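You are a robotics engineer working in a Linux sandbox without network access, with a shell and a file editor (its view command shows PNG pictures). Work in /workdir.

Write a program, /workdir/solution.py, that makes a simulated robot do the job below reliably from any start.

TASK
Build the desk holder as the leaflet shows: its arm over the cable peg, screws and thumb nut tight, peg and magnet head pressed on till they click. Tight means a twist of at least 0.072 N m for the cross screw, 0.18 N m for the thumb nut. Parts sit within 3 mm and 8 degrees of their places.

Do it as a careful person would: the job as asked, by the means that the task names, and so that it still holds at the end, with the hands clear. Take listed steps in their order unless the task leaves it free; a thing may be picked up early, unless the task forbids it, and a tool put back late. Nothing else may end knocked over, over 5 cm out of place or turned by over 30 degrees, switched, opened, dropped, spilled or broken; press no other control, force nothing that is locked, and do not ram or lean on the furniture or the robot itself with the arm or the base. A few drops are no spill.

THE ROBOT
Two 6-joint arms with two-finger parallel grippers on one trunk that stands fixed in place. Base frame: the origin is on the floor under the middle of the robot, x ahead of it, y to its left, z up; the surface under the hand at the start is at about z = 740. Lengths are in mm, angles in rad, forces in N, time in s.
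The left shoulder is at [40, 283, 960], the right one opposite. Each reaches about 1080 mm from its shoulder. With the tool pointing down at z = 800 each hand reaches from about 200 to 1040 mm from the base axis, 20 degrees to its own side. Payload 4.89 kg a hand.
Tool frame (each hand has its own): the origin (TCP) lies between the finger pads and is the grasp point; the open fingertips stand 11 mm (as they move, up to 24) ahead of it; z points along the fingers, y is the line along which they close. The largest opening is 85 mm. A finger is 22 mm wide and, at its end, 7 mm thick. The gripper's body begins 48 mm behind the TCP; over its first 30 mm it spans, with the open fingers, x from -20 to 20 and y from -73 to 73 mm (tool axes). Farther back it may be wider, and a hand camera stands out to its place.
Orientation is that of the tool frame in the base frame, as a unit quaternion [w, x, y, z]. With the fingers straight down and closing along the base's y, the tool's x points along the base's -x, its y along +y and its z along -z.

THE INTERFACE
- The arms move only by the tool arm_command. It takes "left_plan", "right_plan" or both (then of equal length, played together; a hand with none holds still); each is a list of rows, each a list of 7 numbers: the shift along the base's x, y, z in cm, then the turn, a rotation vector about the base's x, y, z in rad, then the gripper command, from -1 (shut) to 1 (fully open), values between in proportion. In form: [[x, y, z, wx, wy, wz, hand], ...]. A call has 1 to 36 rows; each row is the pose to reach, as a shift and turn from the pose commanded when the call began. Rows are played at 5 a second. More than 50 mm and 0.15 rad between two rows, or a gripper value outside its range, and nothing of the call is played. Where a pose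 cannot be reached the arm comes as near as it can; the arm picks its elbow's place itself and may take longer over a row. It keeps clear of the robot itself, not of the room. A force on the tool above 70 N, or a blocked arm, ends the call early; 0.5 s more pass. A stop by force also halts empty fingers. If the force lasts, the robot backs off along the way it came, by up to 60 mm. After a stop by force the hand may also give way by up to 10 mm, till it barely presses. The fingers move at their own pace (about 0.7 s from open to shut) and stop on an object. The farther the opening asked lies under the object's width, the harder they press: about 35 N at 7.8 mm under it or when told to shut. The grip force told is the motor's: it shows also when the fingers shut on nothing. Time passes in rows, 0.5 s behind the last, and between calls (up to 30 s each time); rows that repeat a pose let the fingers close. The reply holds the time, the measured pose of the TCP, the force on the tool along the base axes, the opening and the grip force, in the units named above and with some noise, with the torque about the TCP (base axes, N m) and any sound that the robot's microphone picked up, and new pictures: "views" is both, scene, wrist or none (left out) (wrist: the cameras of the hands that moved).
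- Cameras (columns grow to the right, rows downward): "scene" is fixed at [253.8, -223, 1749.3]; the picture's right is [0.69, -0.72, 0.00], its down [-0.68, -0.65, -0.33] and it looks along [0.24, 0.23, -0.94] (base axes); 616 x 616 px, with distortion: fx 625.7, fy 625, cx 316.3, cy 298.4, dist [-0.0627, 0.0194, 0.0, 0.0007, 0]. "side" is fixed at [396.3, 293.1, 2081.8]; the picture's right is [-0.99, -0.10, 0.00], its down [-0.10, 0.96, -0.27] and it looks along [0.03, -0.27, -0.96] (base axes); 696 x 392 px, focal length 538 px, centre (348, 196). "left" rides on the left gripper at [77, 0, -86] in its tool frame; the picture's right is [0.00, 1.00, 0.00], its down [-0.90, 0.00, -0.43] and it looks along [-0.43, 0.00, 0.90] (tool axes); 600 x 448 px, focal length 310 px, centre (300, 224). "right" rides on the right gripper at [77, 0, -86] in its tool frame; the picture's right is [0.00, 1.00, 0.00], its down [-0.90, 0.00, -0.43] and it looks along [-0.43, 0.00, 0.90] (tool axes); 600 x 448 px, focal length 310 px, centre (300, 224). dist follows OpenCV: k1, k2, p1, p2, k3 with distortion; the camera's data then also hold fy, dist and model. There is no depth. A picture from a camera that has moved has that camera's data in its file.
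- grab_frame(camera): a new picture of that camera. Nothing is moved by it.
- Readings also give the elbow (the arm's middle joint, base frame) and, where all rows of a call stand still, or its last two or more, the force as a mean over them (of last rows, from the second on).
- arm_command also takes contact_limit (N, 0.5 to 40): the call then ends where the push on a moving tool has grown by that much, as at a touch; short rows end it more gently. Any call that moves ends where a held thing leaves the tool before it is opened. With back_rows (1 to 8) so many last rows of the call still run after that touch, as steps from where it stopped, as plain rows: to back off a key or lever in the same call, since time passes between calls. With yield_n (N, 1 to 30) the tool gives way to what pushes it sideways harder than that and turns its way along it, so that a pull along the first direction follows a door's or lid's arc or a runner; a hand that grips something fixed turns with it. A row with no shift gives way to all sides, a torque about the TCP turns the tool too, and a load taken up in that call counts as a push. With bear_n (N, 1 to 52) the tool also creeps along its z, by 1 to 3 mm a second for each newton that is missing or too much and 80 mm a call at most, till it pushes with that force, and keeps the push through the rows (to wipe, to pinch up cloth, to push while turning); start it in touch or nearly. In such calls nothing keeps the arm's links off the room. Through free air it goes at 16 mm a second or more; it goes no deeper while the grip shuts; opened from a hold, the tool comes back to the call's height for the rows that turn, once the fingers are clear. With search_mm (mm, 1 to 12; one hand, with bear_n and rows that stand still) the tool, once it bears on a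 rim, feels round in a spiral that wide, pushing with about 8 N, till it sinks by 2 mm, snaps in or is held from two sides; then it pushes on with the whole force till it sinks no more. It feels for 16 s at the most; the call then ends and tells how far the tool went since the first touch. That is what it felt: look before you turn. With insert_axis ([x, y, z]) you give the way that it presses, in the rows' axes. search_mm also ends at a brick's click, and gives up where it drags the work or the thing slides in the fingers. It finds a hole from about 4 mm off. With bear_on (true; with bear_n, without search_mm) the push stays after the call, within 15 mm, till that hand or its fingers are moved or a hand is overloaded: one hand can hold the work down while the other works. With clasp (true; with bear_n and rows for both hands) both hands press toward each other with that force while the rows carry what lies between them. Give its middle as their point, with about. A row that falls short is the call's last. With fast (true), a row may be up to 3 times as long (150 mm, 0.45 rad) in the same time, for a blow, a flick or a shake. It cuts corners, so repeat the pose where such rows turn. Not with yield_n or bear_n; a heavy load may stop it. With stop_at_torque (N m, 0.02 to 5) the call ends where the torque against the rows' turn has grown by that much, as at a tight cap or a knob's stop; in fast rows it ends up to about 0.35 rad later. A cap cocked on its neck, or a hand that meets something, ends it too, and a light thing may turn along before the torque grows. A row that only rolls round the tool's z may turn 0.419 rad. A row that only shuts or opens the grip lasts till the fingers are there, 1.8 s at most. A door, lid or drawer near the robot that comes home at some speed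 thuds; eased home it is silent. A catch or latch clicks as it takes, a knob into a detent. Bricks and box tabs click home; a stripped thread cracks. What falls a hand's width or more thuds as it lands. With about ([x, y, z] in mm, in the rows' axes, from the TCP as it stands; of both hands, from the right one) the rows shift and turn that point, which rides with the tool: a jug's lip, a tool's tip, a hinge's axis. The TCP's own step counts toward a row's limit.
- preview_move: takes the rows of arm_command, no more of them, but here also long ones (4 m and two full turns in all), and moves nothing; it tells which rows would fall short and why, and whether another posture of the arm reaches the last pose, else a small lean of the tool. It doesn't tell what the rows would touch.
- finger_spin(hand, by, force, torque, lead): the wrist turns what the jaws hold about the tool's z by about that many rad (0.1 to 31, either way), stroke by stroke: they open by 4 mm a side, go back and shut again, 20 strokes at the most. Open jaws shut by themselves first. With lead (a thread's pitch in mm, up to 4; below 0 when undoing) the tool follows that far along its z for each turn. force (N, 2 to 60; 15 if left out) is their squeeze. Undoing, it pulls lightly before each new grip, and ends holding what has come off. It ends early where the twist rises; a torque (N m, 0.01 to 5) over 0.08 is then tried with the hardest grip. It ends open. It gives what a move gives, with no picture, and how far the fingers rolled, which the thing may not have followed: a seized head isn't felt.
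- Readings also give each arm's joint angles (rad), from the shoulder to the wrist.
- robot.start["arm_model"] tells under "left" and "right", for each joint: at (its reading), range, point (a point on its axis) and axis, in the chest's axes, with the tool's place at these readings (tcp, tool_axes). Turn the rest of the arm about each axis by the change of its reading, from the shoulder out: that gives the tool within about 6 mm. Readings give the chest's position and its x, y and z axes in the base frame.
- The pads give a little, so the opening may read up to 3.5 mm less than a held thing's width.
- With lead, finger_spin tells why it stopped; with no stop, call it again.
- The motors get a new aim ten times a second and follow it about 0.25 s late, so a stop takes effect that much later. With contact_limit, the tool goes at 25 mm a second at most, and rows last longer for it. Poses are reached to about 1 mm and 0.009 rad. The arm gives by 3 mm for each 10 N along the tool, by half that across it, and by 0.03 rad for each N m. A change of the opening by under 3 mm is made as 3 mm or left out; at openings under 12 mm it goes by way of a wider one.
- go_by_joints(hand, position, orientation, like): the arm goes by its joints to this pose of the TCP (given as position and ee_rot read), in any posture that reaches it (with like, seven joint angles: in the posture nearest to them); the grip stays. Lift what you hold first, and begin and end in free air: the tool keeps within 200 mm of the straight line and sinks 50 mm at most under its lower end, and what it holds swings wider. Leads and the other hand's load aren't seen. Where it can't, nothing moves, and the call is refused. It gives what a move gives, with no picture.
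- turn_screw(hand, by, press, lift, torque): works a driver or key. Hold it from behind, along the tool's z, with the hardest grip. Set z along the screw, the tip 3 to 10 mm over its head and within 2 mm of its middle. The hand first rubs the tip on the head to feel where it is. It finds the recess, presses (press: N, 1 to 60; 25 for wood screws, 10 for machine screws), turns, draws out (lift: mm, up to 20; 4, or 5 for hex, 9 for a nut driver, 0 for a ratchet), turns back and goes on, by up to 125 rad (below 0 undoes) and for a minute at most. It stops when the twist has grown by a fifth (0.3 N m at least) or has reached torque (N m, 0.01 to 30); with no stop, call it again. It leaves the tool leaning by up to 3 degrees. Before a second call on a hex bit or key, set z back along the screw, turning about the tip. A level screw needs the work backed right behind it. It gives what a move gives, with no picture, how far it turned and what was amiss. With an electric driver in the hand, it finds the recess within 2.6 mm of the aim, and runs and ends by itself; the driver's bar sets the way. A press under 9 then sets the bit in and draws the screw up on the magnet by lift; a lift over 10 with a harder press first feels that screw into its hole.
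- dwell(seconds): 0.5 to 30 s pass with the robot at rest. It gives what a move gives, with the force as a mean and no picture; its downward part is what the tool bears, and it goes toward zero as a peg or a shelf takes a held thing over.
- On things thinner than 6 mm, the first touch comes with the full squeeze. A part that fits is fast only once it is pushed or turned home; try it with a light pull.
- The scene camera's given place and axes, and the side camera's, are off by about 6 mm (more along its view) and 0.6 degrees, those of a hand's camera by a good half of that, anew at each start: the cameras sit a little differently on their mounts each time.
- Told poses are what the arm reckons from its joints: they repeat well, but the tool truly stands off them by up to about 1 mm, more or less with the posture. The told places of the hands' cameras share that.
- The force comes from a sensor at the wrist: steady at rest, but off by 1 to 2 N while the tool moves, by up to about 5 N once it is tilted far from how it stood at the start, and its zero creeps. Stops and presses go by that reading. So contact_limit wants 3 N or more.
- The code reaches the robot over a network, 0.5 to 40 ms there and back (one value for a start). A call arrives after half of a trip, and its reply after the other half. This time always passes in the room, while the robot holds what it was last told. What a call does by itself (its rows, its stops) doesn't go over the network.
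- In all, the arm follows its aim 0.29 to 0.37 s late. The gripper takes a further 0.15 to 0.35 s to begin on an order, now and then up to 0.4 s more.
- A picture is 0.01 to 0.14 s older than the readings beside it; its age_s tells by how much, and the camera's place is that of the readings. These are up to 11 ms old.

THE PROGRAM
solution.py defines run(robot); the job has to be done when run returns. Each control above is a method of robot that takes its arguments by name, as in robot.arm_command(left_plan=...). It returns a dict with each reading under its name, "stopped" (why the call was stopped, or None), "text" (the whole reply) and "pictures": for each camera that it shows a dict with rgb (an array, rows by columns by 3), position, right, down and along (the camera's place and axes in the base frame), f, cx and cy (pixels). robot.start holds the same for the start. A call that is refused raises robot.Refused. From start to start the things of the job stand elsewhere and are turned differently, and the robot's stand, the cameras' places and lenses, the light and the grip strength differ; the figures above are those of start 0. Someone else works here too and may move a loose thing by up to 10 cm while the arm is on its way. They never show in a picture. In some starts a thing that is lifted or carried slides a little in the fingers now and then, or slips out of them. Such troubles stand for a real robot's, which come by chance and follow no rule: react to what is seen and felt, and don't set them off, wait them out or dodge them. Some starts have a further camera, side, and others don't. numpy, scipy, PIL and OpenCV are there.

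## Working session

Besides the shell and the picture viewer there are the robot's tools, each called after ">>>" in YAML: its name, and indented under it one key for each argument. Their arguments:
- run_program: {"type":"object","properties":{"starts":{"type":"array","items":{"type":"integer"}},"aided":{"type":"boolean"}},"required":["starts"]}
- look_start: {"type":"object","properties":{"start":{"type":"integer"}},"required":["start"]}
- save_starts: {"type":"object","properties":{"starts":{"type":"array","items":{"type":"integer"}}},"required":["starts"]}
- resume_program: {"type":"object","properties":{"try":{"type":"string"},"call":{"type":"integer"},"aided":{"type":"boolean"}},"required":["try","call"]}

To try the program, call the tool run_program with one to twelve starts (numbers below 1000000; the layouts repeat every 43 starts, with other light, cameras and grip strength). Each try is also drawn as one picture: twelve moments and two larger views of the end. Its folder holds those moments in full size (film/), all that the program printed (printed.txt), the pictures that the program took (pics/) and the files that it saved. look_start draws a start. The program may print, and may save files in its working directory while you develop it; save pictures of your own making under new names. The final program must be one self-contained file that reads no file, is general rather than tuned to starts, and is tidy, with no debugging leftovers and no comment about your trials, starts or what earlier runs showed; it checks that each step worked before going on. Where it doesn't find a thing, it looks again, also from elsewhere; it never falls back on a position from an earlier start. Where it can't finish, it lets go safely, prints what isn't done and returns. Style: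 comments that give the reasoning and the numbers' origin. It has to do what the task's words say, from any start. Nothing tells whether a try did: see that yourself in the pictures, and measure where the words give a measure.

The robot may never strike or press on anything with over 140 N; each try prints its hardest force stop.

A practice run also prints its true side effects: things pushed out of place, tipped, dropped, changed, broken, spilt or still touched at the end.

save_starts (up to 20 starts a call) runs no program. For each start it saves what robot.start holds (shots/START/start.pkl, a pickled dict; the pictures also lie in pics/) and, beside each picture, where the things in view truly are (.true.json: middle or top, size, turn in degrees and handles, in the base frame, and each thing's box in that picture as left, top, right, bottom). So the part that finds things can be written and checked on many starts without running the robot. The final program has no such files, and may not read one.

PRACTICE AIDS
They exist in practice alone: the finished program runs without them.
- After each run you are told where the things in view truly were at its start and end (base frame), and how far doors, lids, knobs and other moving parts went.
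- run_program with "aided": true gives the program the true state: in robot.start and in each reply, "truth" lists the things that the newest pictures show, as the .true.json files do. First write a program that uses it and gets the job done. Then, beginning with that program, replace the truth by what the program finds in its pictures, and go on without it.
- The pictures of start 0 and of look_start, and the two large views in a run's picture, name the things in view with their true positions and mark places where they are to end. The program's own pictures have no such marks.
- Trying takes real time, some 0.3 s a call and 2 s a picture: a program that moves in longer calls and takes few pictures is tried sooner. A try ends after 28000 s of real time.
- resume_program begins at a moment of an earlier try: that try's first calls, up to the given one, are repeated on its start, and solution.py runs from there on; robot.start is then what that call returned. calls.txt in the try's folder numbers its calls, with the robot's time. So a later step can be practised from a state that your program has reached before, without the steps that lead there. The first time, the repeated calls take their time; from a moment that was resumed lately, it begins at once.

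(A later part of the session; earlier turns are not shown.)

```bash
cd /workdir && cat src/c_vision.py src/d_hand.py
```

```text
# ---------------------------------------------------------------- pictures

# Typical log(R/G) and log(B/G) of the materials.
HUES = {"mat": (-0.40, -0.04), "table": (-0.20, 0.14), "grey": (-0.05, 0.04), "blue": (-0.31, 0.45),
        "orange": (0.60, -0.22)}


class View:
    """A picture of a hand camera, with the means to compare it with the shapes."""

    def __init__(self, picture, camera, opening):
        self.camera, self.opening = camera, opening
        self.rgb = picture["rgb"].astype(np.float32)
        self.told = shift(picture["position"])
        axes = np.array([picture["right"], picture["down"], picture["along"]]).T
        self.told[:3, :3] = Rotation.from_matrix(axes).as_matrix()
        self.focal = picture["f"]
        self.centre = np.array([picture["cx"], picture["cy"]]) - 0.5    # told from a pixel's corner
        soft = np.log(cv2.GaussianBlur(self.rgb, (0, 0), 1.2) + 4)
        self.light, self.hue = soft[..., 1], soft[..., ::2] - soft[..., 1:2]
        # The root evens out the grain between dark and bright places.
        root = cv2.GaussianBlur(np.sqrt(self.rgb + 8), (0, 0), 0.7)
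        self.slope_x, self.slope_y = (cv2.Scharr(root, -1, a, 1 - a) for a in (1, 0))
        self.grain = max(2.5 * np.median(norm(np.dstack([self.slope_x, self.slope_y]), axis=2)), 3.0)
        self._edge_maps, self._colour_maps = None, {}
        self.place()

    def place(self):
        """Works out where the picture was taken, by the camera's present calibration."""
        self.pose = inv(self.camera.pallet) @ self.told @ self.camera.error
        self.eye = self.pose[:3, 3]
        self.tool = inv(self.camera.pallet) @ self.told @ inv(self.camera.told_mount)
        self.hand = [solid.at(self.tool) for solid, _ in gripper(self.opening)[4:]]

    def project(self, points):
        seen = (np.asarray(points, float) - self.eye) @ self.pose[:3, :3]
        return self.centre + self.focal * seen[..., :2] / np.maximum(seen[..., 2:], 1)

    def shows(self, points, solids=(), grow=0.0):
        pixels = self.project(points)
        inside = (pixels > 3).all(1) & (pixels < np.array(self.light.shape[::-1]) - 4).all(1)
        return inside & ~hidden(self.hand, points, self.eye, 0.8) & ~hidden(solids, points, self.eye, grow)

    @staticmethod
    def sample(image, pixels):
        """The image's values at a two-dimensional array of pixels."""
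        return cv2.remap(image, pixels.astype(np.float32), None, cv2.INTER_LINEAR)

    def from_above(self, image, xs, ys, z):
        return self.sample(image, self.project(grid(xs, ys, [z]).reshape(len(xs), len(ys), 3)))

    def colour_map(self, colour):
        """For each pixel the chance that it has this colour.  The mat serves as the grey card."""
        maps = self._colour_maps
        if not maps:
            hue = self.hue - self.camera.cast
            odds = {name: np.exp(-np.minimum(norm(hue - np.float32(typical), axis=2) / 0.03, 60))
                    for name, typical in HUES.items()}
            total = sum(odds.values())
            maps.update({name: value / total for name, value in odds.items()})
            on_mat = maps["mat"] > 0.5
            light = self.light - np.median(self.light[on_mat] if on_mat.any() else self.light)
            maps["light"] = maps["grey"] * np.clip(1 + 3 * light, 0, 1)
            maps["dark"] = np.maximum(maps["grey"] * np.clip(0.7 - 3 * light, 0, 1), np.clip(-3 - 5 * light, 0, 1))
        return maps[colour]

    def edge_strength(self, slope_x, slope_y, normal_x, normal_y):
        """Contrast across an edge with this normal, in units of the grain; nothing if it runs another way."""
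        across = ((slope_x * normal_x + slope_y * normal_y) ** 2).sum(-1)
        along = ((slope_x * normal_y - slope_y * normal_x) ** 2).sum(-1)
        return np.sqrt(np.maximum(across - 3 * along, 0)) / self.grain

    @property
    def edge_maps(self):
        """For each of eight directions, how near each pixel is to an edge of that direction (0 to 1)."""
        if self._edge_maps is None:
            maps = []
            for angle in np.arange(8) * np.pi / 8:
                x, y = float(np.cos(angle)), float(np.sin(angle))
                strength = self.edge_strength(self.slope_x, self.slope_y, x, y)
                beside = [np.roll(strength, (round(side * y), round(side * x)), (0, 1)) for side in (-1, 1)]
                ridge = ((strength >= np.maximum(*beside)) * saturate(strength)).astype(np.float32)
                maps.append(np.max([ridge, 0.8 * cv2.dilate(ridge, np.ones((3, 3))),
                                    0.4 * cv2.dilate(ridge, np.ones((5, 5)))], axis=0))
            self._edge_maps = np.array(maps)
        return self._edge_maps

    def outline(self, shape, pose, solids=()):
        """The shape's visible edge samples: points, pixels, normals and lengths in the picture."""
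        points, pieces = shape.edges(pose, self.eye)
        shown = self.shows(points, solids, -0.5)
        points, pieces = points[shown], pieces[shown]
        pixels = self.project(points)
        runs = self.project(points + pieces / 2) - self.project(points - pieces / 2)
        return points, pixels, unit(runs)[:, ::-1] * (1, -1), norm(runs, axis=1)

    def nearest_edges(self, pixels, normals, reach):
        """For each sample the offset, along its normal, of the best edge within reach, and its quality."""
        offsets = np.arange(-np.ceil(reach) - 1, np.ceil(reach) + 1.1, 0.5)
        spots = pixels[:, None] + offsets[:, None] * normals[:, None]
        strength = self.edge_strength(self.sample(self.slope_x, spots), self.sample(self.slope_y, spots),
                                      normals[:, None, :1], normals[:, None, 1:])
        before, here, after = strength[:, :-4], strength[:, 2:-2], strength[:, 4:]
        is_peak = (here >= strength[:, 1:-3]) & (here >= strength[:, 3:-1])
        merit = is_peak * saturate(here) * here ** 0.25 * np.exp(-(offsets[2:-2] / reach) ** 2)
        best = np.arange(len(pixels)), merit.argmax(1)
        fine = 0.5 * (after - before)[best] / np.maximum((2 * here - before - after)[best], 1e-6)
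        return offsets[2:-2][best[1]] + np.clip(fine, -0.5, 0.5), is_peak[best] * saturate(here[best])


def saturate(strength):
    return strength ** 2 / (1 + strength ** 2)


class Camera:
    """A hand camera's calibration: its error on the mount, and the pallet's pose as this arm reckons it.

    The told place is off by several mm, far more than the parts' play.  The labels on the mat, seen with the
    hand turned different ways, tell that error from the pallet's pose.
    """

    def __init__(self):
        self.pallet = self.first_guess = shift(0, 0, 740 - TABLE_Z)
        self.error = self.told_mount = np.eye(4)
        self.cast = np.zeros(2, np.float32)
        self.unknowns = np.zeros(12)
        self.mounts, self.casts, self.sightings = [], [], []

    def take(self, picture, tool_in_base, opening):
        view = View(picture, self, opening)
        self.mounts.append(inv(tool_in_base) @ view.told)
        self.told_mount = np.mean(self.mounts, axis=0)
        view.place()
        return view

    def find_pallet(self, view):
        """Matches the green of the mat, with its holes, in a view from high up.  Tells whether it is there."""
        xs, ys = (view.eye[k] + np.arange(-700, 700, 2.5) for k in (0, 1))
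        green = -view.hue.sum(2)
        seen = view.shows(grid(xs, ys, [0]), view.hand, 3).reshape(len(xs), len(ys))
        plan = view.from_above(green, xs, ys, 0)
        plan = (np.clip((plan - np.percentile(plan[seen], (30, 93)).mean()) * 8, -1, 1) * seen).astype(np.float32)
        span = np.arange(-400, 401, 2.5)
        points = grid(span, span, [0])
        off_mat = distances([PALLET], points)
        pattern = np.select([distances(PRINT, points) <= 0, distances(FIXTURES[:1], points) <= 0, off_mat <= 0,
                             off_mat < 30], [-6, -2, 1, -1])
        pattern = pattern.reshape(len(span), -1).astype(np.float32)
        matches = []
        for yaw in range(-30, 31):
            spin = cv2.getRotationMatrix2D((len(span) // 2, len(span) // 2), yaw, 1)
            match = cv2.matchTemplate(plan, cv2.warpAffine(pattern, spin, pattern.shape), cv2.TM_CCORR)
            _, value, _, (column, row) = cv2.minMaxLoc(match)
            matches.append((value / np.abs(pattern).sum(), xs[row] + 400, ys[column] + 400, yaw))
        value, x, y, yaw = max(matches)
        if value > 0.35:
            self.pallet = self.first_guess = self.pallet @ shift(x, y, 0) @ turn(Z, yaw)
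        return value > 0.35

    def learn(self, view):
        """Adds the labels in this view to the calibration; returns their number."""
        view.place()
        found = [(label, point) for label in LABELS if (point := self.find_label(view, label)) is not None]
        for label, point in found:
            ray = apply(inv(view.pose), point)
            self.sightings.append((inv(view.told), (label[0], label[1], LABEL_Z, 1), ray[:2] / ray[2]))
        spots = grid(range(-140, 141, 20), range(-290, 291, 20), [0])
        spots = spots[view.shows(spots, FIXTURES + PRINT, 4)]
        if len(spots) > 100:
            self.casts.append(np.median(view.sample(view.hue, view.project(spots)[None])[0], axis=0) - HUES["mat"])
            self.cast = np.median(self.casts, axis=0).astype(np.float32)
        if found:
            self.adjust(view.focal)
        view.place()
        return len(found)

    @staticmethod
    def find_label(view, label):
        """Where the label's middle seems to lie on the mat, or None if it isn't seen whole."""
        x, y, width = label
        if not view.shows(grid((x - 9, x + 9), (y - width / 2 - 3, y + width / 2 + 3), [0])).all():
            return None
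        step = 0.25
        xs, ys = x + np.arange(-20, 20, step), y + np.arange(-width / 2 - 15, width / 2 + 15, step)
        red = view.from_above(view.rgb[..., 0], xs, ys, LABEL_Z)
        mat, paper = np.percentile(red, (45, 97))
        mask = cv2.morphologyEx(np.uint8(red > (mat + paper) / 2), cv2.MORPH_CLOSE, np.ones((11, 11)))
        for contour in cv2.findContours(mask, cv2.RETR_EXTERNAL, cv2.CHAIN_APPROX_NONE)[0]:
            hull = cv2.convexHull(contour)
            short, long = sorted(np.array(cv2.minAreaRect(hull)[1]) * step)
            moments = cv2.moments(hull)
            if abs(short - LABEL_HEIGHT) < 1.5 and abs(long - width) < 2 and moments["m00"] * step ** 2 > 0.9 * short * long:
                return (xs[0] + step * moments["m01"] / moments["m00"], ys[0] + step * moments["m10"] / moments["m00"],
                        LABEL_Z)
        return None

    def adjust(self, focal):
        to_camera, points, rays = (np.array(column) for column in zip(*self.sightings))
        # What is known beforehand: the mount to some mm, the bench's height to a mm, and that it is level.
        spread = np.array([4, 4, 4, 0.007, 0.007, 0.007, 20, 20, 1, 0.002, 0.002, 0.05])

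        def misfit(unknowns):
            in_base = points @ (self.first_guess @ screw_motion(unknowns[6:])).T
            seen = np.einsum("nij,nj->ni", to_camera, in_base) @ inv(screw_motion(unknowns[:6])).T
            pixels = focal * (seen[:, :2] / seen[:, 2:3] - rays).ravel() / 0.25
            return np.r_[pixels / (1 + (pixels / 2) ** 2) ** 0.25, unknowns / spread]

        self.unknowns = least_squares(misfit, self.unknowns, x_scale=spread).x
        self.error = screw_motion(self.unknowns[:6])
        self.pallet = self.first_guess @ screw_motion(self.unknowns[6:])


# ---------------------------------------------------------------- finding things in pictures

@dataclass
class Fit:
    pose: np.ndarray
    share: float        # of the visible outline that lies on edges in the pictures
    merit: float        # for comparing fits in the same pictures
    length: float       # of the visible outline, in pixels


FREE = (10, 10, 10, 0.3, 0.3, 0.3)


def fit(shape, guess, views, solids=(), spread=FREE, reach=4.0, frame=None):
    """Moves the shape from the guess till its outline lies on the edges in the views; the solids may hide it.

    spread says how far the guess may be off along and about the axes of the frame (the pallet's axes at the
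    shape's middle if left out), reach how far in pixels.
    """
    middle = apply(guess, shape.middle)
    frame = shift(middle) if frame is None else frame
    near = [solid for solid in solids
            if any(solid.entry(view.eye, middle[None], norm(shape.size) / 2)[0] < 1 for view in views)]
    basis = np.kron(np.eye(2), frame[:3, :3]) * spread
    change = np.zeros(6)
    for width in np.r_[np.geomspace(reach, 1.5, 6), 1.5, 1.5]:
        motion = basis @ change
        pose = turned_about(frame[:3, 3], motion) @ guess
        normal_matrix, pull = np.eye(6), -change
        matched = total = 0.0
        for view in views:
            points, pixels, normals, lengths = view.outline(shape, pose, near)
            if not len(points):
                continue
            blur = max(1, shape.slop * view.focal / norm(middle - view.eye))
            offsets, quality = view.nearest_edges(pixels, normals, width * blur)
            slopes = np.stack([((view.project(points + 0.1 * axis) - pixels) * normals).sum(1) / 0.1
                               for axis in np.eye(3)], 1)
            jacobian = np.c_[slopes, np.cross(points - frame[:3, 3] - motion[:3], slopes)] @ basis
            weights = quality * np.minimum(lengths, 6) / (blur ** 2 + (2.5 * offsets / width) ** 2) / 3
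            normal_matrix = normal_matrix + jacobian.T @ (jacobian * weights[:, None])
            pull = pull + jacobian.T @ (weights * offsets)
            matched += (lengths * quality * np.exp(-(offsets / blur / 1.2) ** 2)).sum()
            total += lengths.sum()
        change = change + np.linalg.solve(normal_matrix, pull)
    # A quarter of any outline meets some edge by chance.
    return Fit(pose, matched / (total + 10), matched - 0.25 * total, total)


def ground_height(solids, points):
    """The height of whatever a part could lie on at these places."""
    above = np.c_[points[:, :2], np.full(len(points), 30.0)]
    fall = np.min([solid.entry(above, above - 50 * Z) for solid in solids], axis=0)
    return np.maximum(30 - 50 * np.maximum(fall, 0), TABLE_Z)


def colour_spots(shape, views, things, count=4):
    """The likeliest places for a part: patches of its colour that the known things don't account for."""
    step = 3
    xs, ys = np.arange(-200, 330, step), np.arange(-390, 480, step)
    points = grid(xs, ys, [0])
    points[:, 2] = ground_height(FLOORS + FIXTURES[:1], points) + (4 if shape.colour == "light" else 10)
    known = things + FIXTURES[1:] + (FIXTURES[:1] + PRINT if shape.colour in ("light", "dark") else [])
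    votes, seen = np.zeros(len(points)), np.zeros(len(points))
    for view in views:
        shown = view.shows(points)
        shown[shown] = ~hidden(known, view.eye + (points[shown] - view.eye) * 1.2, view.eye, 1.5)
        pixels = view.project(points).reshape(len(xs), -1, 2)
        votes += shown * view.sample(view.colour_map(shape.colour), pixels).ravel()
        seen += shown
    plan = (votes / (seen + 0.5)).reshape(len(xs), -1)
    plan[:, ys < -335] *= 0.35      # the grey floor shows through the bench's clear edge strip
    blur = max(np.median(shape.size) / 2.5, 3) / step
    plan = cv2.GaussianBlur(plan, (0, 0), blur) - 0.8 * cv2.GaussianBlur(plan, (0, 0), 3 * blur)
    spots = []
    while len(spots) < count and plan.max() > 0.01:
        spots.append(points[plan.argmax()])
        plan[(norm(points - spots[-1], axis=1) < np.median(shape.size) / 2 + 12).reshape(plan.shape)] = 0
    return spots


def search(shape, spot, views, solids):
    """Tries all the ways the part can lie about this spot; returns the most promising poses."""
    radius = norm(shape.size) / 2
    span = np.linspace(-24, 24, 21) if radius > 41 else np.linspace(-12, 12, 15)
    around = spot + grid(np.linspace(-radius, radius, 9), np.linspace(-radius, radius, 9), [0])
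    heights = ground_height(solids, around)
    offsets = grid(span, span, [z for z in (TABLE_Z, 0, 9, 14) if (np.abs(heights - z) < 2.5).any()] or [0])
    guesses = []
    for rest in shape.rests:
        period = shape.symmetry if abs(rest[2, 2]) > 0.999 else 360
        tried = []
        for yaw in np.arange(0, max(period, 1), 400 / radius if radius > 41 else 20):
            pose = turn(Z, yaw) @ rest
            pose = shift(*(spot - apply(pose, shape.showy))[:2], -apply(pose, shape.skin)[:, 2].min()) @ pose
            merits = sum(template_merits(view, shape, pose, offsets) for view in views)
            tried.append((merits.max(), shift(offsets[merits.argmax()]) @ pose))
        guesses += sorted(tried, key=lambda guess: -guess[0])[:2]
    return [pose for _, pose in sorted(guesses, key=lambda guess: -guess[0])[:12]]


def best_fit(shape, guesses, views, solids):
    """The best of these guesses that has the part's colour and neither floats nor sinks into anything."""
    fits = [fit(shape, guess, views, solids) for guess in guesses]
    for found in sorted(fits, key=lambda found: -found.merit):
        gap = distances(solids, apply(found.pose, shape.skin)).min()
        if abs(gap) < 3 and colour_share(shape, found.pose, views) > 0.15:
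            return levelled(shape, found, views, solids)
    return None


def levelled(shape, found, views, solids):
    """A part that seems to stand nearly upright is taken to stand flat on its support, if that fits as well."""
    if degrees_between(found.pose[:3, 2], Z) > 14:
        return found
    middle = apply(found.pose, shape.middle)
    flat = shift(middle) @ swing(found.pose[:3, 2], Z) @ shift(-middle) @ found.pose
    flat = raised(flat, 1.5 - distances(solids, apply(raised(flat, 1.5), shape.skin[shape.skin[:, 2] < 0.1])).min())
    flat = fit(shape, flat, views, solids, (3, 3, 0, 0, 0, 0.1))
    return flat if flat.share > 0.85 * found.share else found


def template_merits(view, shape, pose, offsets):
    """How well the shape's outline meets the view's edges, for each of these shifts of the pose."""
    _, pixels, normals, lengths = view.outline(shape, pose)
    middle = apply(pose, shape.middle)
    moved = pixels[:, None] + (view.project(middle + offsets) - view.project(middle))
    maps = view.edge_maps
    columns, rows = (np.clip(np.rint(moved[..., k]).astype(int), 0, maps.shape[2 - k] - 1) for k in (0, 1))
    directions = np.rint(np.arctan2(normals[:, 1], normals[:, 0]) * 8 / np.pi).astype(int) % 8
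    return lengths @ (maps[directions[:, None], rows, columns] - 0.3)


def colour_share(shape, pose, views):
    points = apply(pose, shape.middle + 0.8 * (shape.skin - shape.middle))
    return np.mean([view.sample(view.colour_map(shape.colour), view.project(points)[None]).mean() for view in views])


def find_tip(view, tip):
    """How far along the tool's x the driver's tip truly is from this point, or None if it doesn't show.

    The shaft mirrors what lies behind it, only darker, so the tip is where a dark stripe ends.
    """
    step, run = 0.25, 16
    offsets = np.arange(-14, 14, step)
    points = tip + grid(offsets, (-6.5, -5.5, -0.7, 0, 0.7, 5.5, 6.5), [0]) @ view.tool[:3, :3].T
    light = np.log(view.sample(view.rgb, view.project(points).reshape(len(offsets), -1, 2)).mean(2) + 4)
    beside = np.minimum(light[:, :2].mean(1), light[:, 5:].mean(1))
    stripe = 1 - np.exp(light[:, 2:5].mean(1) - beside)
    rise = np.convolve(stripe, np.r_[np.ones(run), -np.ones(run)] / run, "valid")
    return offsets[rise.argmax() + run] if rise.max() > 0.1 else None


def find_leaflet(views):
    """The leaflet as a solid, from its lower edge: the first wide white band behind the pallet.  Or None."""
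    xs, ys = np.arange(120, 340, 2.0), np.arange(-330, 365, 4.0)
    points = grid(xs, ys, [TABLE_Z])
    seen = np.array([view.shows(points).reshape(len(xs), -1) for view in views])
    light = np.array([view.from_above(view.colour_map("light"), xs, ys, TABLE_Z) for view in views])
    white = (light * seen).sum(0) / (seen.sum(0) + 0.1)
    white = cv2.morphologyEx(white, cv2.MORPH_OPEN, np.ones((4, 1)))
    rise = np.clip((white[3:] - white[:-3]) * seen.any(0)[:-3], 0, 1)
    best = (0,)
    for yaw, x in itertools.product(np.arange(-25, 25, 0.5), range(166, 300, 2)):
        rows = np.rint((x - np.tan(np.radians(yaw)) * ys - xs[0] - 3) / 2).astype(int)
        edge = rise[np.clip(rows, 0, len(rise) - 1), np.arange(len(ys))]
        cover = np.convolve(edge, np.ones(105) / 105, "same")       # 105 steps are its width
        y = ys[cover > cover.max() - 0.02].mean()
        best = max(best, (cover.max(), x - np.tan(np.radians(yaw)) * y, y, yaw))
    return LEAFLET.at(shift(best[1], best[2], TABLE_Z) @ turn(Z, best[3])) if best[0] > 0.3 else None


# ---------------------------------------------------------------- one arm

DOWN = turn(Y, 180)     # the tool pointing down, its camera toward the robot
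WIDE = 85.0
LEANS = sorted({side * lean for side in (-1, 1) for lean in (0, 6, 12, 18, 25, *range(35, 160, 10))})


def attitude(tool):
    """Splits the tool's orientation into a spin about the vertical and a lean (a rotation vector)."""
    lean = swing(-Z, tool[:3, 2])
    rest = lean.T @ tool @ DOWN
    return np.r_[rotation_vector(lean)[:2], np.arctan2(rest[1, 0], rest[0, 0])]


def from_attitude(position, lean_and_spin):
    return screw_motion(np.r_[position, lean_and_spin[:2], 0]) @ turn(Z, np.degrees(lean_and_spin[2])) @ DOWN


@dataclass
class Posture:
    """How the arm stands for a pose of the tool."""
    spin: float         # the tool's turn about the vertical, counted the way the last joint gets there
    strain: float       # 0 when at ease, inf when out of reach
    links: np.ndarray   # points along wrist and forearm


class Hand:
    """Moves one arm and reads its sensors."""

    def __init__(self, robot, name):
        self.robot, self.name = robot, name
        self.shoulder = np.add(robot.start["arm_model"][name]["point"][0], robot.start["chest position"])
        self.side = np.sign(self.shoulder[1])
        self.camera = Camera()
        self.read(robot.start)
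        self.aim = self.reached     # the pose last commanded, in the base frame; rows count from it
        self.jaw = min(self.opening, WIDE)

    def read(self, reply):
        self.reply = reply
        self.reached = shift(reply[self.name + "_position"])
        self.reached[:3, :3] = Rotation.from_quat(np.roll(reply[self.name + "_ee_rot"], -1)).as_matrix()
        self.force = np.array(reply.get(self.name + "_mean force", reply[self.name + "_ft_force"]))
        self.torque = np.array(reply[self.name + "_torque"])
        self.opening = min(reply[self.name + "_gripper_width"], WIDE)

    @property
    def tool(self):
        return inv(self.camera.pallet) @ self.reached

    @property
    def parking(self):
        """Out to its own side, over the boxes and under the shelf."""
        return inv(self.camera.pallet) @ shift(450, 640 * self.side, 1120) @ DOWN

    def posture(self, tool):
        """Solves the arm (elbow up); the link lengths are those of arm_model."""
        shoulder = apply(inv(self.camera.pallet), self.shoulder)
        wrist = apply(tool, (0, 0, -242))
        x, y, _ = wrist - shoulder
        heading = np.arctan2(y, x) + self.side * np.arcsin(min(134 / np.hypot(x, y), 1))
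        across = np.array([-np.sin(heading), np.cos(heading), 0])
        inward = unit(np.cross(across, tool[:3, 2]))
        roll = np.arctan2(inward @ tool[:3, 1], inward @ tool[:3, 0])
        knuckle = wrist + 100 * inward
        forearm = knuckle + 127 * self.side * across
        span, along = norm(forearm - shoulder), unit(forearm - shoulder)
        ahead = (span ** 2 + 425 ** 2 - 392 ** 2) / (2 * span)
        elbow = shoulder + ahead * along + np.sqrt(max(425 ** 2 - ahead ** 2, 0)) * np.cross(along, across)
        links = np.vstack([np.linspace(wrist, knuckle, 4), np.linspace(knuckle, forearm, 4),
                           np.linspace(forearm, elbow, 10)])
        strain = max(abs(roll) - 1.2, 0) * 2 + max(380 - np.hypot(x, y), 330 - span, span - 720, 0) / 5
        if abs(roll) > 2.9 or not 220 < span < 795 or np.hypot(x, y) < 260 or abs(across @ tool[:3, 2]) > 0.9:
            strain = np.inf
        return Posture(heading + roll, strain, links)

    def way(self, start, end, step=45.0, angle=0.11):
        """Poses along the straight line to the end, turning the way round that the last joint can follow."""
        first, change = attitude(start), attitude(end) - attitude(start)
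        by_joints = self.posture(end).spin - self.posture(start).spin
        change[2] = by_joints + wrap(change[2] - by_joints)
        run = end[:3, 3] - start[:3, 3]
        count = int(max(norm(run) / step, (norm(change[:2]) + abs(change[2])) / angle)) + 1
        return [from_attitude(start[:3, 3] + share * run, first + share * change)
                for share in np.arange(1, count + 1) / count]

    def rows(self, poses):
        rows, last = [], np.zeros(3)
        for pose in poses:
            pose = self.camera.pallet @ pose
            short = rotation_vector(pose @ inv(self.aim))
            last = min((short, short - 2 * np.pi * unit(short)), key=lambda vector: norm(vector - last))
            rows.append([*(pose[:3, 3] - self.aim[:3, 3]) / 10, *last, 2 * self.jaw / WIDE - 1])
        return np.array(rows).tolist()

    def reaches(self, stops):
        """Whether the arm gets to each of these poses in turn without meeting the robot or a joint's end."""
        poses = [pose for a, b in zip([self.tool] + stops, stops) for pose in self.way(a, b, 1000, 1.5)]
        try:
            return "fall short" not in self.robot.preview_move(**{self.name + "_plan": self.rows(poses)})["text"]
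        except self.robot.Refused:
            return False

    def play(self, poses, **options):
        """Plays the poses as rows; returns why that was stopped, or None."""
        while poses:
            # A call ends before it has turned half way round, where rotation vectors become ambiguous.
            turns = [norm(row[3:6]) for row in self.rows(poses[:36])]
            count = next((k for k, angle in enumerate(turns) if angle > 2.5), len(turns))
            self.read(self.robot.arm_command(**{self.name + "_plan": self.rows(poses[:count])}, **options))
            self.aim, poses = self.camera.pallet @ poses[count - 1], poses[count:]
            # After a stop, a press or a row out of reach, the robot counts on from where the tool is.
            if self.reply["stopped"] or "bear_n" in options or norm(self.aim[:3, 3] - self.reached[:3, 3]) > 3:
                self.aim = self.reached
            if self.reply["stopped"]:
                return self.reply["stopped"]
            if poses and self.aim is self.reached:
                return "out of reach"
        return None

    def move(self, *stops, step=45.0, **options):
        """Goes in straight lines through these poses, with a short halt at each."""
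        angle = 0.25 if options.get("fast") else 0.11
        starts = [inv(self.camera.pallet) @ self.aim, *stops]
        return self.play([pose for a, b in zip(starts, stops) for pose in self.way(a, b, step, angle) + [b]], **options)

    def home_in(self, target, back, **options):
        """Comes up to the target from this far back in two moves, each of which takes out the servos' error."""
        for share in (0.5, 0):
            self.aim = self.reached
            if stop := self.move(shift(share * back) @ target, step=5, **options):
                return stop
        return None

    def stay(self, rows, **options):
        return self.play([inv(self.camera.pallet) @ self.aim] * rows, **options)

    def press(self, force, rows=6, **options):
        """Bears straight down with this force, however the tool leans."""
        if degrees_between(self.tool[:3, 2], -Z) > 3:
            options["insert_axis"] = [0, 0, -1]
        return self.stay(rows, bear_n=force, **options)

    def set_jaw(self, opening):
        self.jaw = opening
        self.stay(3)

    def skill(self, name, **arguments):
        """Runs one of the robot's own routines; returns why it stopped, or None."""
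        self.read(getattr(self.robot, name)(hand=self.name, **arguments))
        self.aim = self.reached
        return self.reply["stopped"]

    def feel(self):
        """The upward force on the resting tool and the torque about the vertical, as means."""
        readings = []
        for _ in range(3):
            self.read(self.robot.dwell(seconds=0.5))
            readings.append((self.force[2], self.torque[2]))
        return np.mean(readings, axis=0)

    def look(self):
        picture = self.robot.grab_frame(camera=self.name)["pictures"][self.name]
        return self.camera.take(picture, self.reached, self.opening)
```

```bash
cd /workdir && cat src/e_bench.py
```

```text
# ---------------------------------------------------------------- what is where, and how to get at it

@dataclass(eq=False)
class Part:
    name: str
    shape: Shape
    host: "Part"                # the part that it goes in or on
    seat: np.ndarray            # its pose there, in the host's frame
    entry: float                # how far above the seat it first meets the host
    lean: float                 # the most that the tool may lean while putting it there, in degrees
    loose: float = 0.0          # how far above the seat it stays till it is pressed or screwed down
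    drop: float = 0.0           # how far above the seat it is let go, as the fingers have no more room
    home: np.ndarray = None     # its rest on the pallet, for the parts that have one
    socket: float = 0.0         # how deep it stands in that rest, for the parts that can't stand by themselves
    pose: np.ndarray = None     # where it was last seen or left; None if that isn't known
    leads: list = field(default_factory=list)   # poses worth a look when it is missing
    fitted: bool = False
    tight: bool = False

    @property
    def place(self):
        return self.host.pose @ self.seat

    @property
    def is_home(self):
        return self.home is not None and self.pose is not None and norm((self.pose - self.home)[:3, 3]) < 5


@dataclass
class Plan:
    hand: Hand
    pose: np.ndarray        # of the part, spun about its own axis if it is round
    hold: np.ndarray        # the tool in the part's frame
    grip: Grip
    opening: float
    goal: np.ndarray = None     # where the part goes
    final: bool = False         # to its seat, not just to a place where it can be gripped better


class Bench:
    """Keeps track of the things, looks for them, and moves the hands among them."""

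    def __init__(self, robot, base, parts):
        self.hands = [Hand(robot, name) for name in ("right", "left")]
        self.hand = self.hands[0]       # the one at work; the other one is parked
        self.base, self.parts = base, parts
        self.leaflet = box((175, 400), (-330, 370), (TABLE_Z, 260))     # anywhere in there, till it is seen
        self.load = self.held = None    # the part in the hand, and its pose in the tool frame

    def things(self, without=None):
        """All that stands on the bench.  A missing part might be in its rest after all."""
        poses = {part: part.home if part.pose is None else part.pose for part in self.parts
                 if part not in (without, self.load)}
        return ROOM + [self.leaflet] + [solid for part, pose in poses.items() if pose is not None
                                        for solid in part.shape.at(pose)]

    def solids(self, without=None):
        return FLOORS + FIXTURES + self.things(without)

    # ------------------------------------------------------------ moving

    @staticmethod
    def room(hand, tool, opening, solids):
        """How much more than their due gap the fingertips, and the rest of hand and wrist, keep from the solids."""
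        points, gaps = gripper_skin(round(opening))
        spare = np.concatenate([distances(solids, piece, 24) for piece in np.array_split(apply(tool, points), 3)]) - gaps
        wrist = distances(solids, hand.posture(tool).links, 100).min() - 68
        return spare[gaps < 1].min(), min(spare[gaps > 1].min(), wrist)

    def open_above(self, hand, tool, opening, solids):
        """Whether the hand can come straight down to this pose."""
        return all(min(self.room(hand, raised(tool, height), opening, solids)) > 0
                   for height in (6, 14, 25, 40, 60, 85, 115, 150, 190))

    def travel(self, target):
        """Goes up, across and down, no higher than needed, so that a part that slips doesn't fall far."""
        hand, solids = self.hand, self.solids()
        start = hand.tool
        if self.gap(target, solids) < -1:
            raise Retry("there is no room for the hand")
        lowest = min(start[2, 3], target[2, 3]) + min(norm((target - start)[:2, 3]), 25)
        # Till the column is fitted it may have been moved, so the empty hand stays over its height.
        if not self.load and any(part.shape is COLUMN and not part.fitted for part in self.parts):
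            lowest = max(lowest, 170)
        for height in np.arange(lowest, max(lowest, 420) + 1, 15):
            stops = [raised(pose, max(height - pose[2, 3], 0)) for pose in (start, target)]
            across = stops[:1] + hand.way(*stops, step=15, angle=0.2)
            gaps = np.array([self.gap(tool, solids) for tool in across])
            # Near its ends the way may be as narrow as the ends themselves are.
            due = 2 * np.arange(len(gaps)) - 2
            if (gaps >= np.clip(np.minimum(gaps[0] + due, gaps[-1] + due[::-1]), -1, 12)).all():
                break
        stops = [stop for stop, end in zip(stops, (start, target)) if stop[2, 3] > end[2, 3] + 1] + [target]
        options = dict(step=25) if self.load else dict(step=55, fast=True)
        stop = hand.move(*stops, **options)
        if stop or norm((hand.tool - target)[:3, 3]) > 6:
            raise Retry(stop or "the hand fell short of its aim")

    def gap(self, tool, solids):
        gap = min(self.room(self.hand, tool, self.hand.opening, solids))
        if self.load:
            gap = min(gap, distances(solids, apply(tool @ self.held, self.load.shape.skin)).min() - 2)
        return gap

    def park(self):
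        if norm((self.hand.tool - self.hand.parking)[:3, 3]) > 10:
            self.travel(self.hand.parking)

    def try_hand(self, hand, stops):
        """Puts this hand to work if it reaches all these poses."""
        if hand is not self.hand:
            self.park()
        if not hand.reaches(stops):
            return False
        self.hand = hand
        if not hand.camera.sightings:
            self.calibrate()
        return True

    def effort(self, hand, tool):
        """The cost of choosing this hand and pose: strain, a change of hands, a long turn."""
        posture = hand.posture(tool)
        return posture.strain + (abs(posture.spin - hand.posture(hand.tool).spin) if hand is self.hand else 8)

    # ------------------------------------------------------------ looking

    def get_ready(self):
        """Finds the pallet from high up, then all that lies on it."""
        first, second = self.hands
        for hand in (second, first):
            # 400 is over all that stands on the bench and keeps the wrist under the shelf.
            hand.move(raised(hand.tool, 400 - hand.tool[2, 3]), *([hand.parking] if hand is second else []))
        for x, y in ((480, 0), (400, 100), (400, -150), (560, 100), (560, -150)):
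            first.move(shift(x, y, 400) @ turn(Y, 10) @ DOWN)
            view = first.look()
            if first.camera.find_pallet(view):
                break
        else:
            raise GiveUp("the pallet was not found")
        first.camera.learn(view)
        for part in self.parts:
            part.pose = part.home
        self.calibrate()
        second.camera.pallet = second.camera.first_guess = first.camera.first_guess
        self.survey()

    def look(self):
        view = self.hand.look()
        self.hand.camera.learn(view)
        return view

    @staticmethod
    def viewpoint(point, distance, slant, bearing):
        """The tool's pose for a picture of the point, which then shows 10 degrees above its middle.

        The camera looks along the bearing, slanting by so many degrees from the vertical.
        """
        camera = shift(point) @ turn(Z, bearing) @ turn(Y, -slant) @ shift(0, 0, distance)
        return camera @ turn(Y, 25.5 - 10) @ DOWN @ shift(-77, 0, 86)

    def calibrate(self):
        """Shows the labels to the hand's camera from the front and from both sides."""
        side = self.hand.side
        for point, slant, bearing in (((-30, 60 * side, 0), 22, 80 * side), ((-40, 0, 0), -5, 0),
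                                      ((0, 0, 0), 28, 0), ((-30, -60 * side, 0), 22, -80 * side)):
            tool = self.viewpoint(point, 380, slant, bearing)
            if self.hand.reaches([tool]):
                self.travel(tool)
                self.look()
        if len(self.hand.camera.sightings) < 8:
            raise GiveUp("the labels on the pallet were not found")

    def go_to_one_of(self, choices, opening, spare):
        """Takes a hand to the cheapest of these (cost, pose) that it has reach and this much spare room for."""
        solids = self.solids()
        ranked = [(cost + self.effort(hand, tool), hand, tool) for hand in self.hands for cost, tool in choices]
        for cost, hand, tool in sorted(ranked, key=lambda choice: choice[0]):
            if (cost < np.inf and min(self.room(hand, tool, opening, solids)) > spare
                    and self.open_above(hand, tool, opening, solids) and self.try_hand(hand, [tool])):
                hand.jaw = opening
                self.travel(tool)
                if abs(hand.opening - opening) > 2:
                    hand.set_jaw(opening)
                return tool
        raise Retry("there is no room for the hand")

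    def view_of(self, point, distance, slant, bearings=None):
        """Takes a picture of the point, as nearly as room and reach allow from there and from one of the bearings."""
        choices = []
        for bearing, farther, steeper in itertools.product(range(-180, 180, 30), (0, 50, 110, 200), (0, 18)):
            aside = min(abs(wrap(np.radians(bearing - wanted))) for wanted in bearings) if bearings else 0
            choices.append((12 * aside + farther / 8 + steeper / 3,
                            self.viewpoint(point, distance + farther, slant - steeper, bearing)))
        self.go_to_one_of(choices, WIDE, 15)
        return self.look()

    def views_of(self, point, distances_=(190, 170)):
        """Close pictures of the point from different sides."""
        views, bearings = [], None
        for distance in distances_:
            views.append(self.view_of(point, distance, 36, bearings))
            used = [np.arctan2(*(point - view.eye)[1::-1]) for view in views]
            bearings = [b for b in range(-180, 180, 30) if np.abs(wrap(np.radians(b) - used)).min() > 1.5]
        return views

    def survey(self, bearing=0):
        """Looks over the whole bench for the leaflet and the parts that are missing."""
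        side = self.hand.side
        views = [self.view_of((x, y * side, 0), 430, slant, [bearing])
                 for x, y, slant in ((-90, 190, -5), (120, 170, 18), (120, -170, 18), (-90, -190, -5))]
        for view in views:
            view.place()
        self.leaflet = find_leaflet(views) or self.leaflet
        for part in sorted(self.parts, key=lambda part: -norm(part.shape.size)):
            if part.pose is None:
                fits = self.candidates(part, views, colour_spots(part.shape, views, self.things(part)))
                part.leads = [found.pose for found in fits[:3]]
                if fits and fits[0].share > 0.4:
                    part.pose = part.leads.pop(0)

    def candidates(self, part, views, spots):
        """The best fit at each spot, best first.  A clear find ends the search."""
        solids, fits = self.solids(part), []
        for spot in spots:
            seeing = sorted((view for view in views if view.shows(spot[None])[0]), key=lambda v: norm(v.eye - spot))
            if seeing and (found := best_fit(part.shape, search(part.shape, spot, seeing[:3], solids), seeing, solids)):
                fits.append(found)
                if found.share > 0.6 and found.merit > 60:
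                    break
        return sorted(fits, key=lambda found: -found.merit / np.sqrt(found.length + 30))

    def locate(self, part):
        """Finds the part's pose from close by; if it isn't where it was, looks over the bench for it."""
        for bearing in (0, 60, -60, None):
            leads = ([] if part.pose is None else [part.pose]) + part.leads
            part.leads = []
            for part.pose in leads:
                if found := self.inspect(part):
                    part.pose = found.pose
                    return found
            part.pose = None
            if bearing is not None:
                self.survey(bearing)
        raise GiveUp(f"the {part.name} was not found")

    def inspect(self, part):
        """Looks closely at the place where the part is thought to be.  Returns its fit, or None."""
        shape = part.shape
        views = self.views_of(apply(part.pose, shape.middle), np.add((240, 160), shape.size[2] / 2))
        self.check_others(part, views)
        solids = self.solids(part)
        if part.is_home:
            rock = 0.03 if shape is DRIVER else 0       # the driver leans in its bore, on its tip
            play = 0.2 if shape in (DRIVER, SCREW) else 3
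            found = fit(shape, part.home, views, solids, (play, play, 0, rock, rock, 0.05), frame=part.home)
            if found.share > 0.4:
                return found
        spot = apply(part.pose, shape.showy)
        found = best_fit(shape, [part.pose] + search(shape, spot, views, solids), views, solids)
        return found if found and found.share > 0.45 else None

    def check_others(self, part, views):
        """Makes sure that the loose parts about this one are still where they were."""
        for other in self.parts:
            if other is not part and other.home is None and other.pose is not None and not other.fitted:
                found = fit(other.shape, other.pose, views, self.solids(other), (2, 2, 2, 0.1, 0.1, 0.1))
                if found.length > 150 and found.share < 0.25 and norm((other.pose - part.pose)[:2, 3]) < 220:
                    other.pose = None
                    self.survey()

    # ------------------------------------------------------------ planning a grip

    def picks(self, part):
        """All ways to grip the part with the tool pointing more or less down, each with its cost."""
        shape = part.shape
        for grip in shape.grips:
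            for spin, lean in itertools.product(range(0, 360, min(shape.symmetry, 180) if grip.flat else 15), LEANS):
                # The pads reach less far past the grip point when the tool leans, as their corners dip.
                past = grip.past if abs(lean) < 20 else min(grip.past, 6)
                hold = shift(grip.point) @ turn(Y, lean) @ DOWN @ shift(0, 0, past - finger_reach(grip.width))
                pose = part.pose
                if shape.symmetry:
                    hold = turn(Z, spin) @ hold
                else:
                    pose = pose @ turn(Z, spin)
                tool = pose @ hold
                slant = degrees_between(tool[:3, 2], -Z)
                if slant < 68 and abs(tool[2, 1]) < 0.55:
                    # A weight beside the line between the pads makes the part swivel in them.
                    lever = abs(np.cross(apply(pose, shape.balance) - apply(pose, grip.point), Z) @ tool[:3, 1])
                    cost = grip.cost + slant / 3 + (slant / 15) ** 2 + 30 * abs(tool[2, 1]) + lever * (not grip.flat)
                    for hand, (slack, extra) in itertools.product(self.hands, ((14, 0), (7, 5))):
                        yield cost + extra + self.effort(hand, tool), Plan(hand, pose, hold, grip, grip.width + slack)

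    def free_places(self, part, count=3):
        """Places on the mat with room for the part and the hand, those near the part first."""
        places = grid(range(-120, 121, 20), range(-270, 271, 20), [5])
        free = distances(FIXTURES + self.things(part), places, 200) - min(norm(part.shape.size[:2]) / 2, 35)
        tall = distances(self.things(part), places + 110 * Z, 130)
        near = apply(self.hand.tool @ self.held if self.load else part.pose, part.shape.middle)
        merit = 4 * np.minimum(free, 30) + tall - norm(places - near, axis=1) / 6 - np.abs(places[:, 0]) / 8
        chosen = []
        while len(chosen) < count:
            chosen.append(places[merit.argmax()] * (1, 1, 0))
            merit[norm(places - chosen[-1], axis=1) < 90] = -np.inf
        return chosen

    def stopovers(self, part):
        """Where the part may be set down for a better grip, as goals: (cost, pose, final)."""
        shape, goals = part.shape, []
        if part.socket:
            return [(30, part.home @ spin, False) for spin in shape.spins]
        rests = [(60, np.eye(4))]
        if degrees_between(part.pose[:3, 2], Z) > 60:
            rests += [(200, rest) for rest in tilts(90, -90)]
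        for (rank, place), (cost, rest) in itertools.product(enumerate(self.free_places(part)), rests):
            rest = shift(*-apply(rest, shape.middle)[:2], -apply(rest, shape.skin)[:, 2].min()) @ rest
            goals += [(cost + 4 * rank, shift(place) @ turn(Z, spin) @ rest, False) for spin in range(0, 360, 30)]
        return goals

    def plan(self, part):
        """Plans to take the part to its seat.  A part that lies badly is first set down better."""
        seats = [(0, raised(part.place, part.drop) @ spin, True) for spin in part.shape.spins]
        if plan := self.cheapest(part, seats, 60) or self.cheapest(part, seats + self.stopovers(part), np.inf):
            return plan
        raise Retry(f"there is no room to grip the {part.name}")

    def cheapest(self, part, goals, limit):
        """The cheapest grip that has room and reach both where the part lies and at one of the goals, or None.

        The checks are slow, so each choice is only checked further when it is the cheapest one left.
        """
        shape, others = part.shape, self.solids(part)
        order = itertools.count()
        queue = [(cost, next(order), plan) for cost, plan in self.picks(part) if cost < np.inf]
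        heapq.heapify(queue)
        ends_by_hold, previews = {}, 0
        while queue and queue[0][0] < limit and previews < 40:
            cost, _, plan = heapq.heappop(queue)
            hand = plan.hand
            if plan.goal is None:
                hold = (hand, plan.opening, plan.hold.tobytes())
                if ends_by_hold.get(hold) == [] or (cost := cost + self.tightness(plan, plan.pose, others)) == np.inf:
                    continue
                if hold not in ends_by_hold:
                    ends_by_hold[hold] = list(self.ends(part, plan, goals, others))
                for extra, goal, final in ends_by_hold[hold]:
                    extra += degrees_between(goal[:3, 1], plan.pose[:3, 1]) / 100
                    heapq.heappush(queue, (cost + extra, next(order), replace(plan, goal=goal, final=final)))
                continue
            ends = [(pose @ plan.hold, others + shape.at(pose)) for pose in (plan.pose, plan.goal)]
            if all(self.open_above(hand, tool, plan.opening, solids) for tool, solids in ends):
                previews += 1
                if self.try_hand(hand, [raised(tool, height) for tool, _ in ends for height in (130, 0, 130)]):
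                    return plan
        return None

    def ends(self, part, plan, goals, others):
        """Those of the goals that the part can be put at in this grip, with their whole cost."""
        if min(self.room(plan.hand, plan.pose @ plan.hold, plan.opening, part.shape.at(plan.pose))) < 0:
            return
        for cost, goal, final in goals:
            tool = goal @ plan.hold
            slant = degrees_between(tool[:3, 2], -Z)
            if slant < (part.lean + 1 if final else 68):
                cost += plan.hand.posture(tool).strain + slant / 3 + (slant / 15) ** 2
                if cost < np.inf and (cost := cost + self.tightness(plan, goal, others)) < np.inf:
                    yield cost, goal, final

    def tightness(self, plan, pose, others):
        """The cost of little room around the grip on a part with this pose; inf where there is none."""
        tool = pose @ plan.hold
        tips, rest = self.room(plan.hand, tool, plan.opening, others)
        if min(tips, rest) < 0 or min(self.room(plan.hand, tool, plan.grip.width + 2, others)) < 0:
            return np.inf
        return 3 * max(1 - tips, 0) + 2 * max(6 - rest, 0)
```

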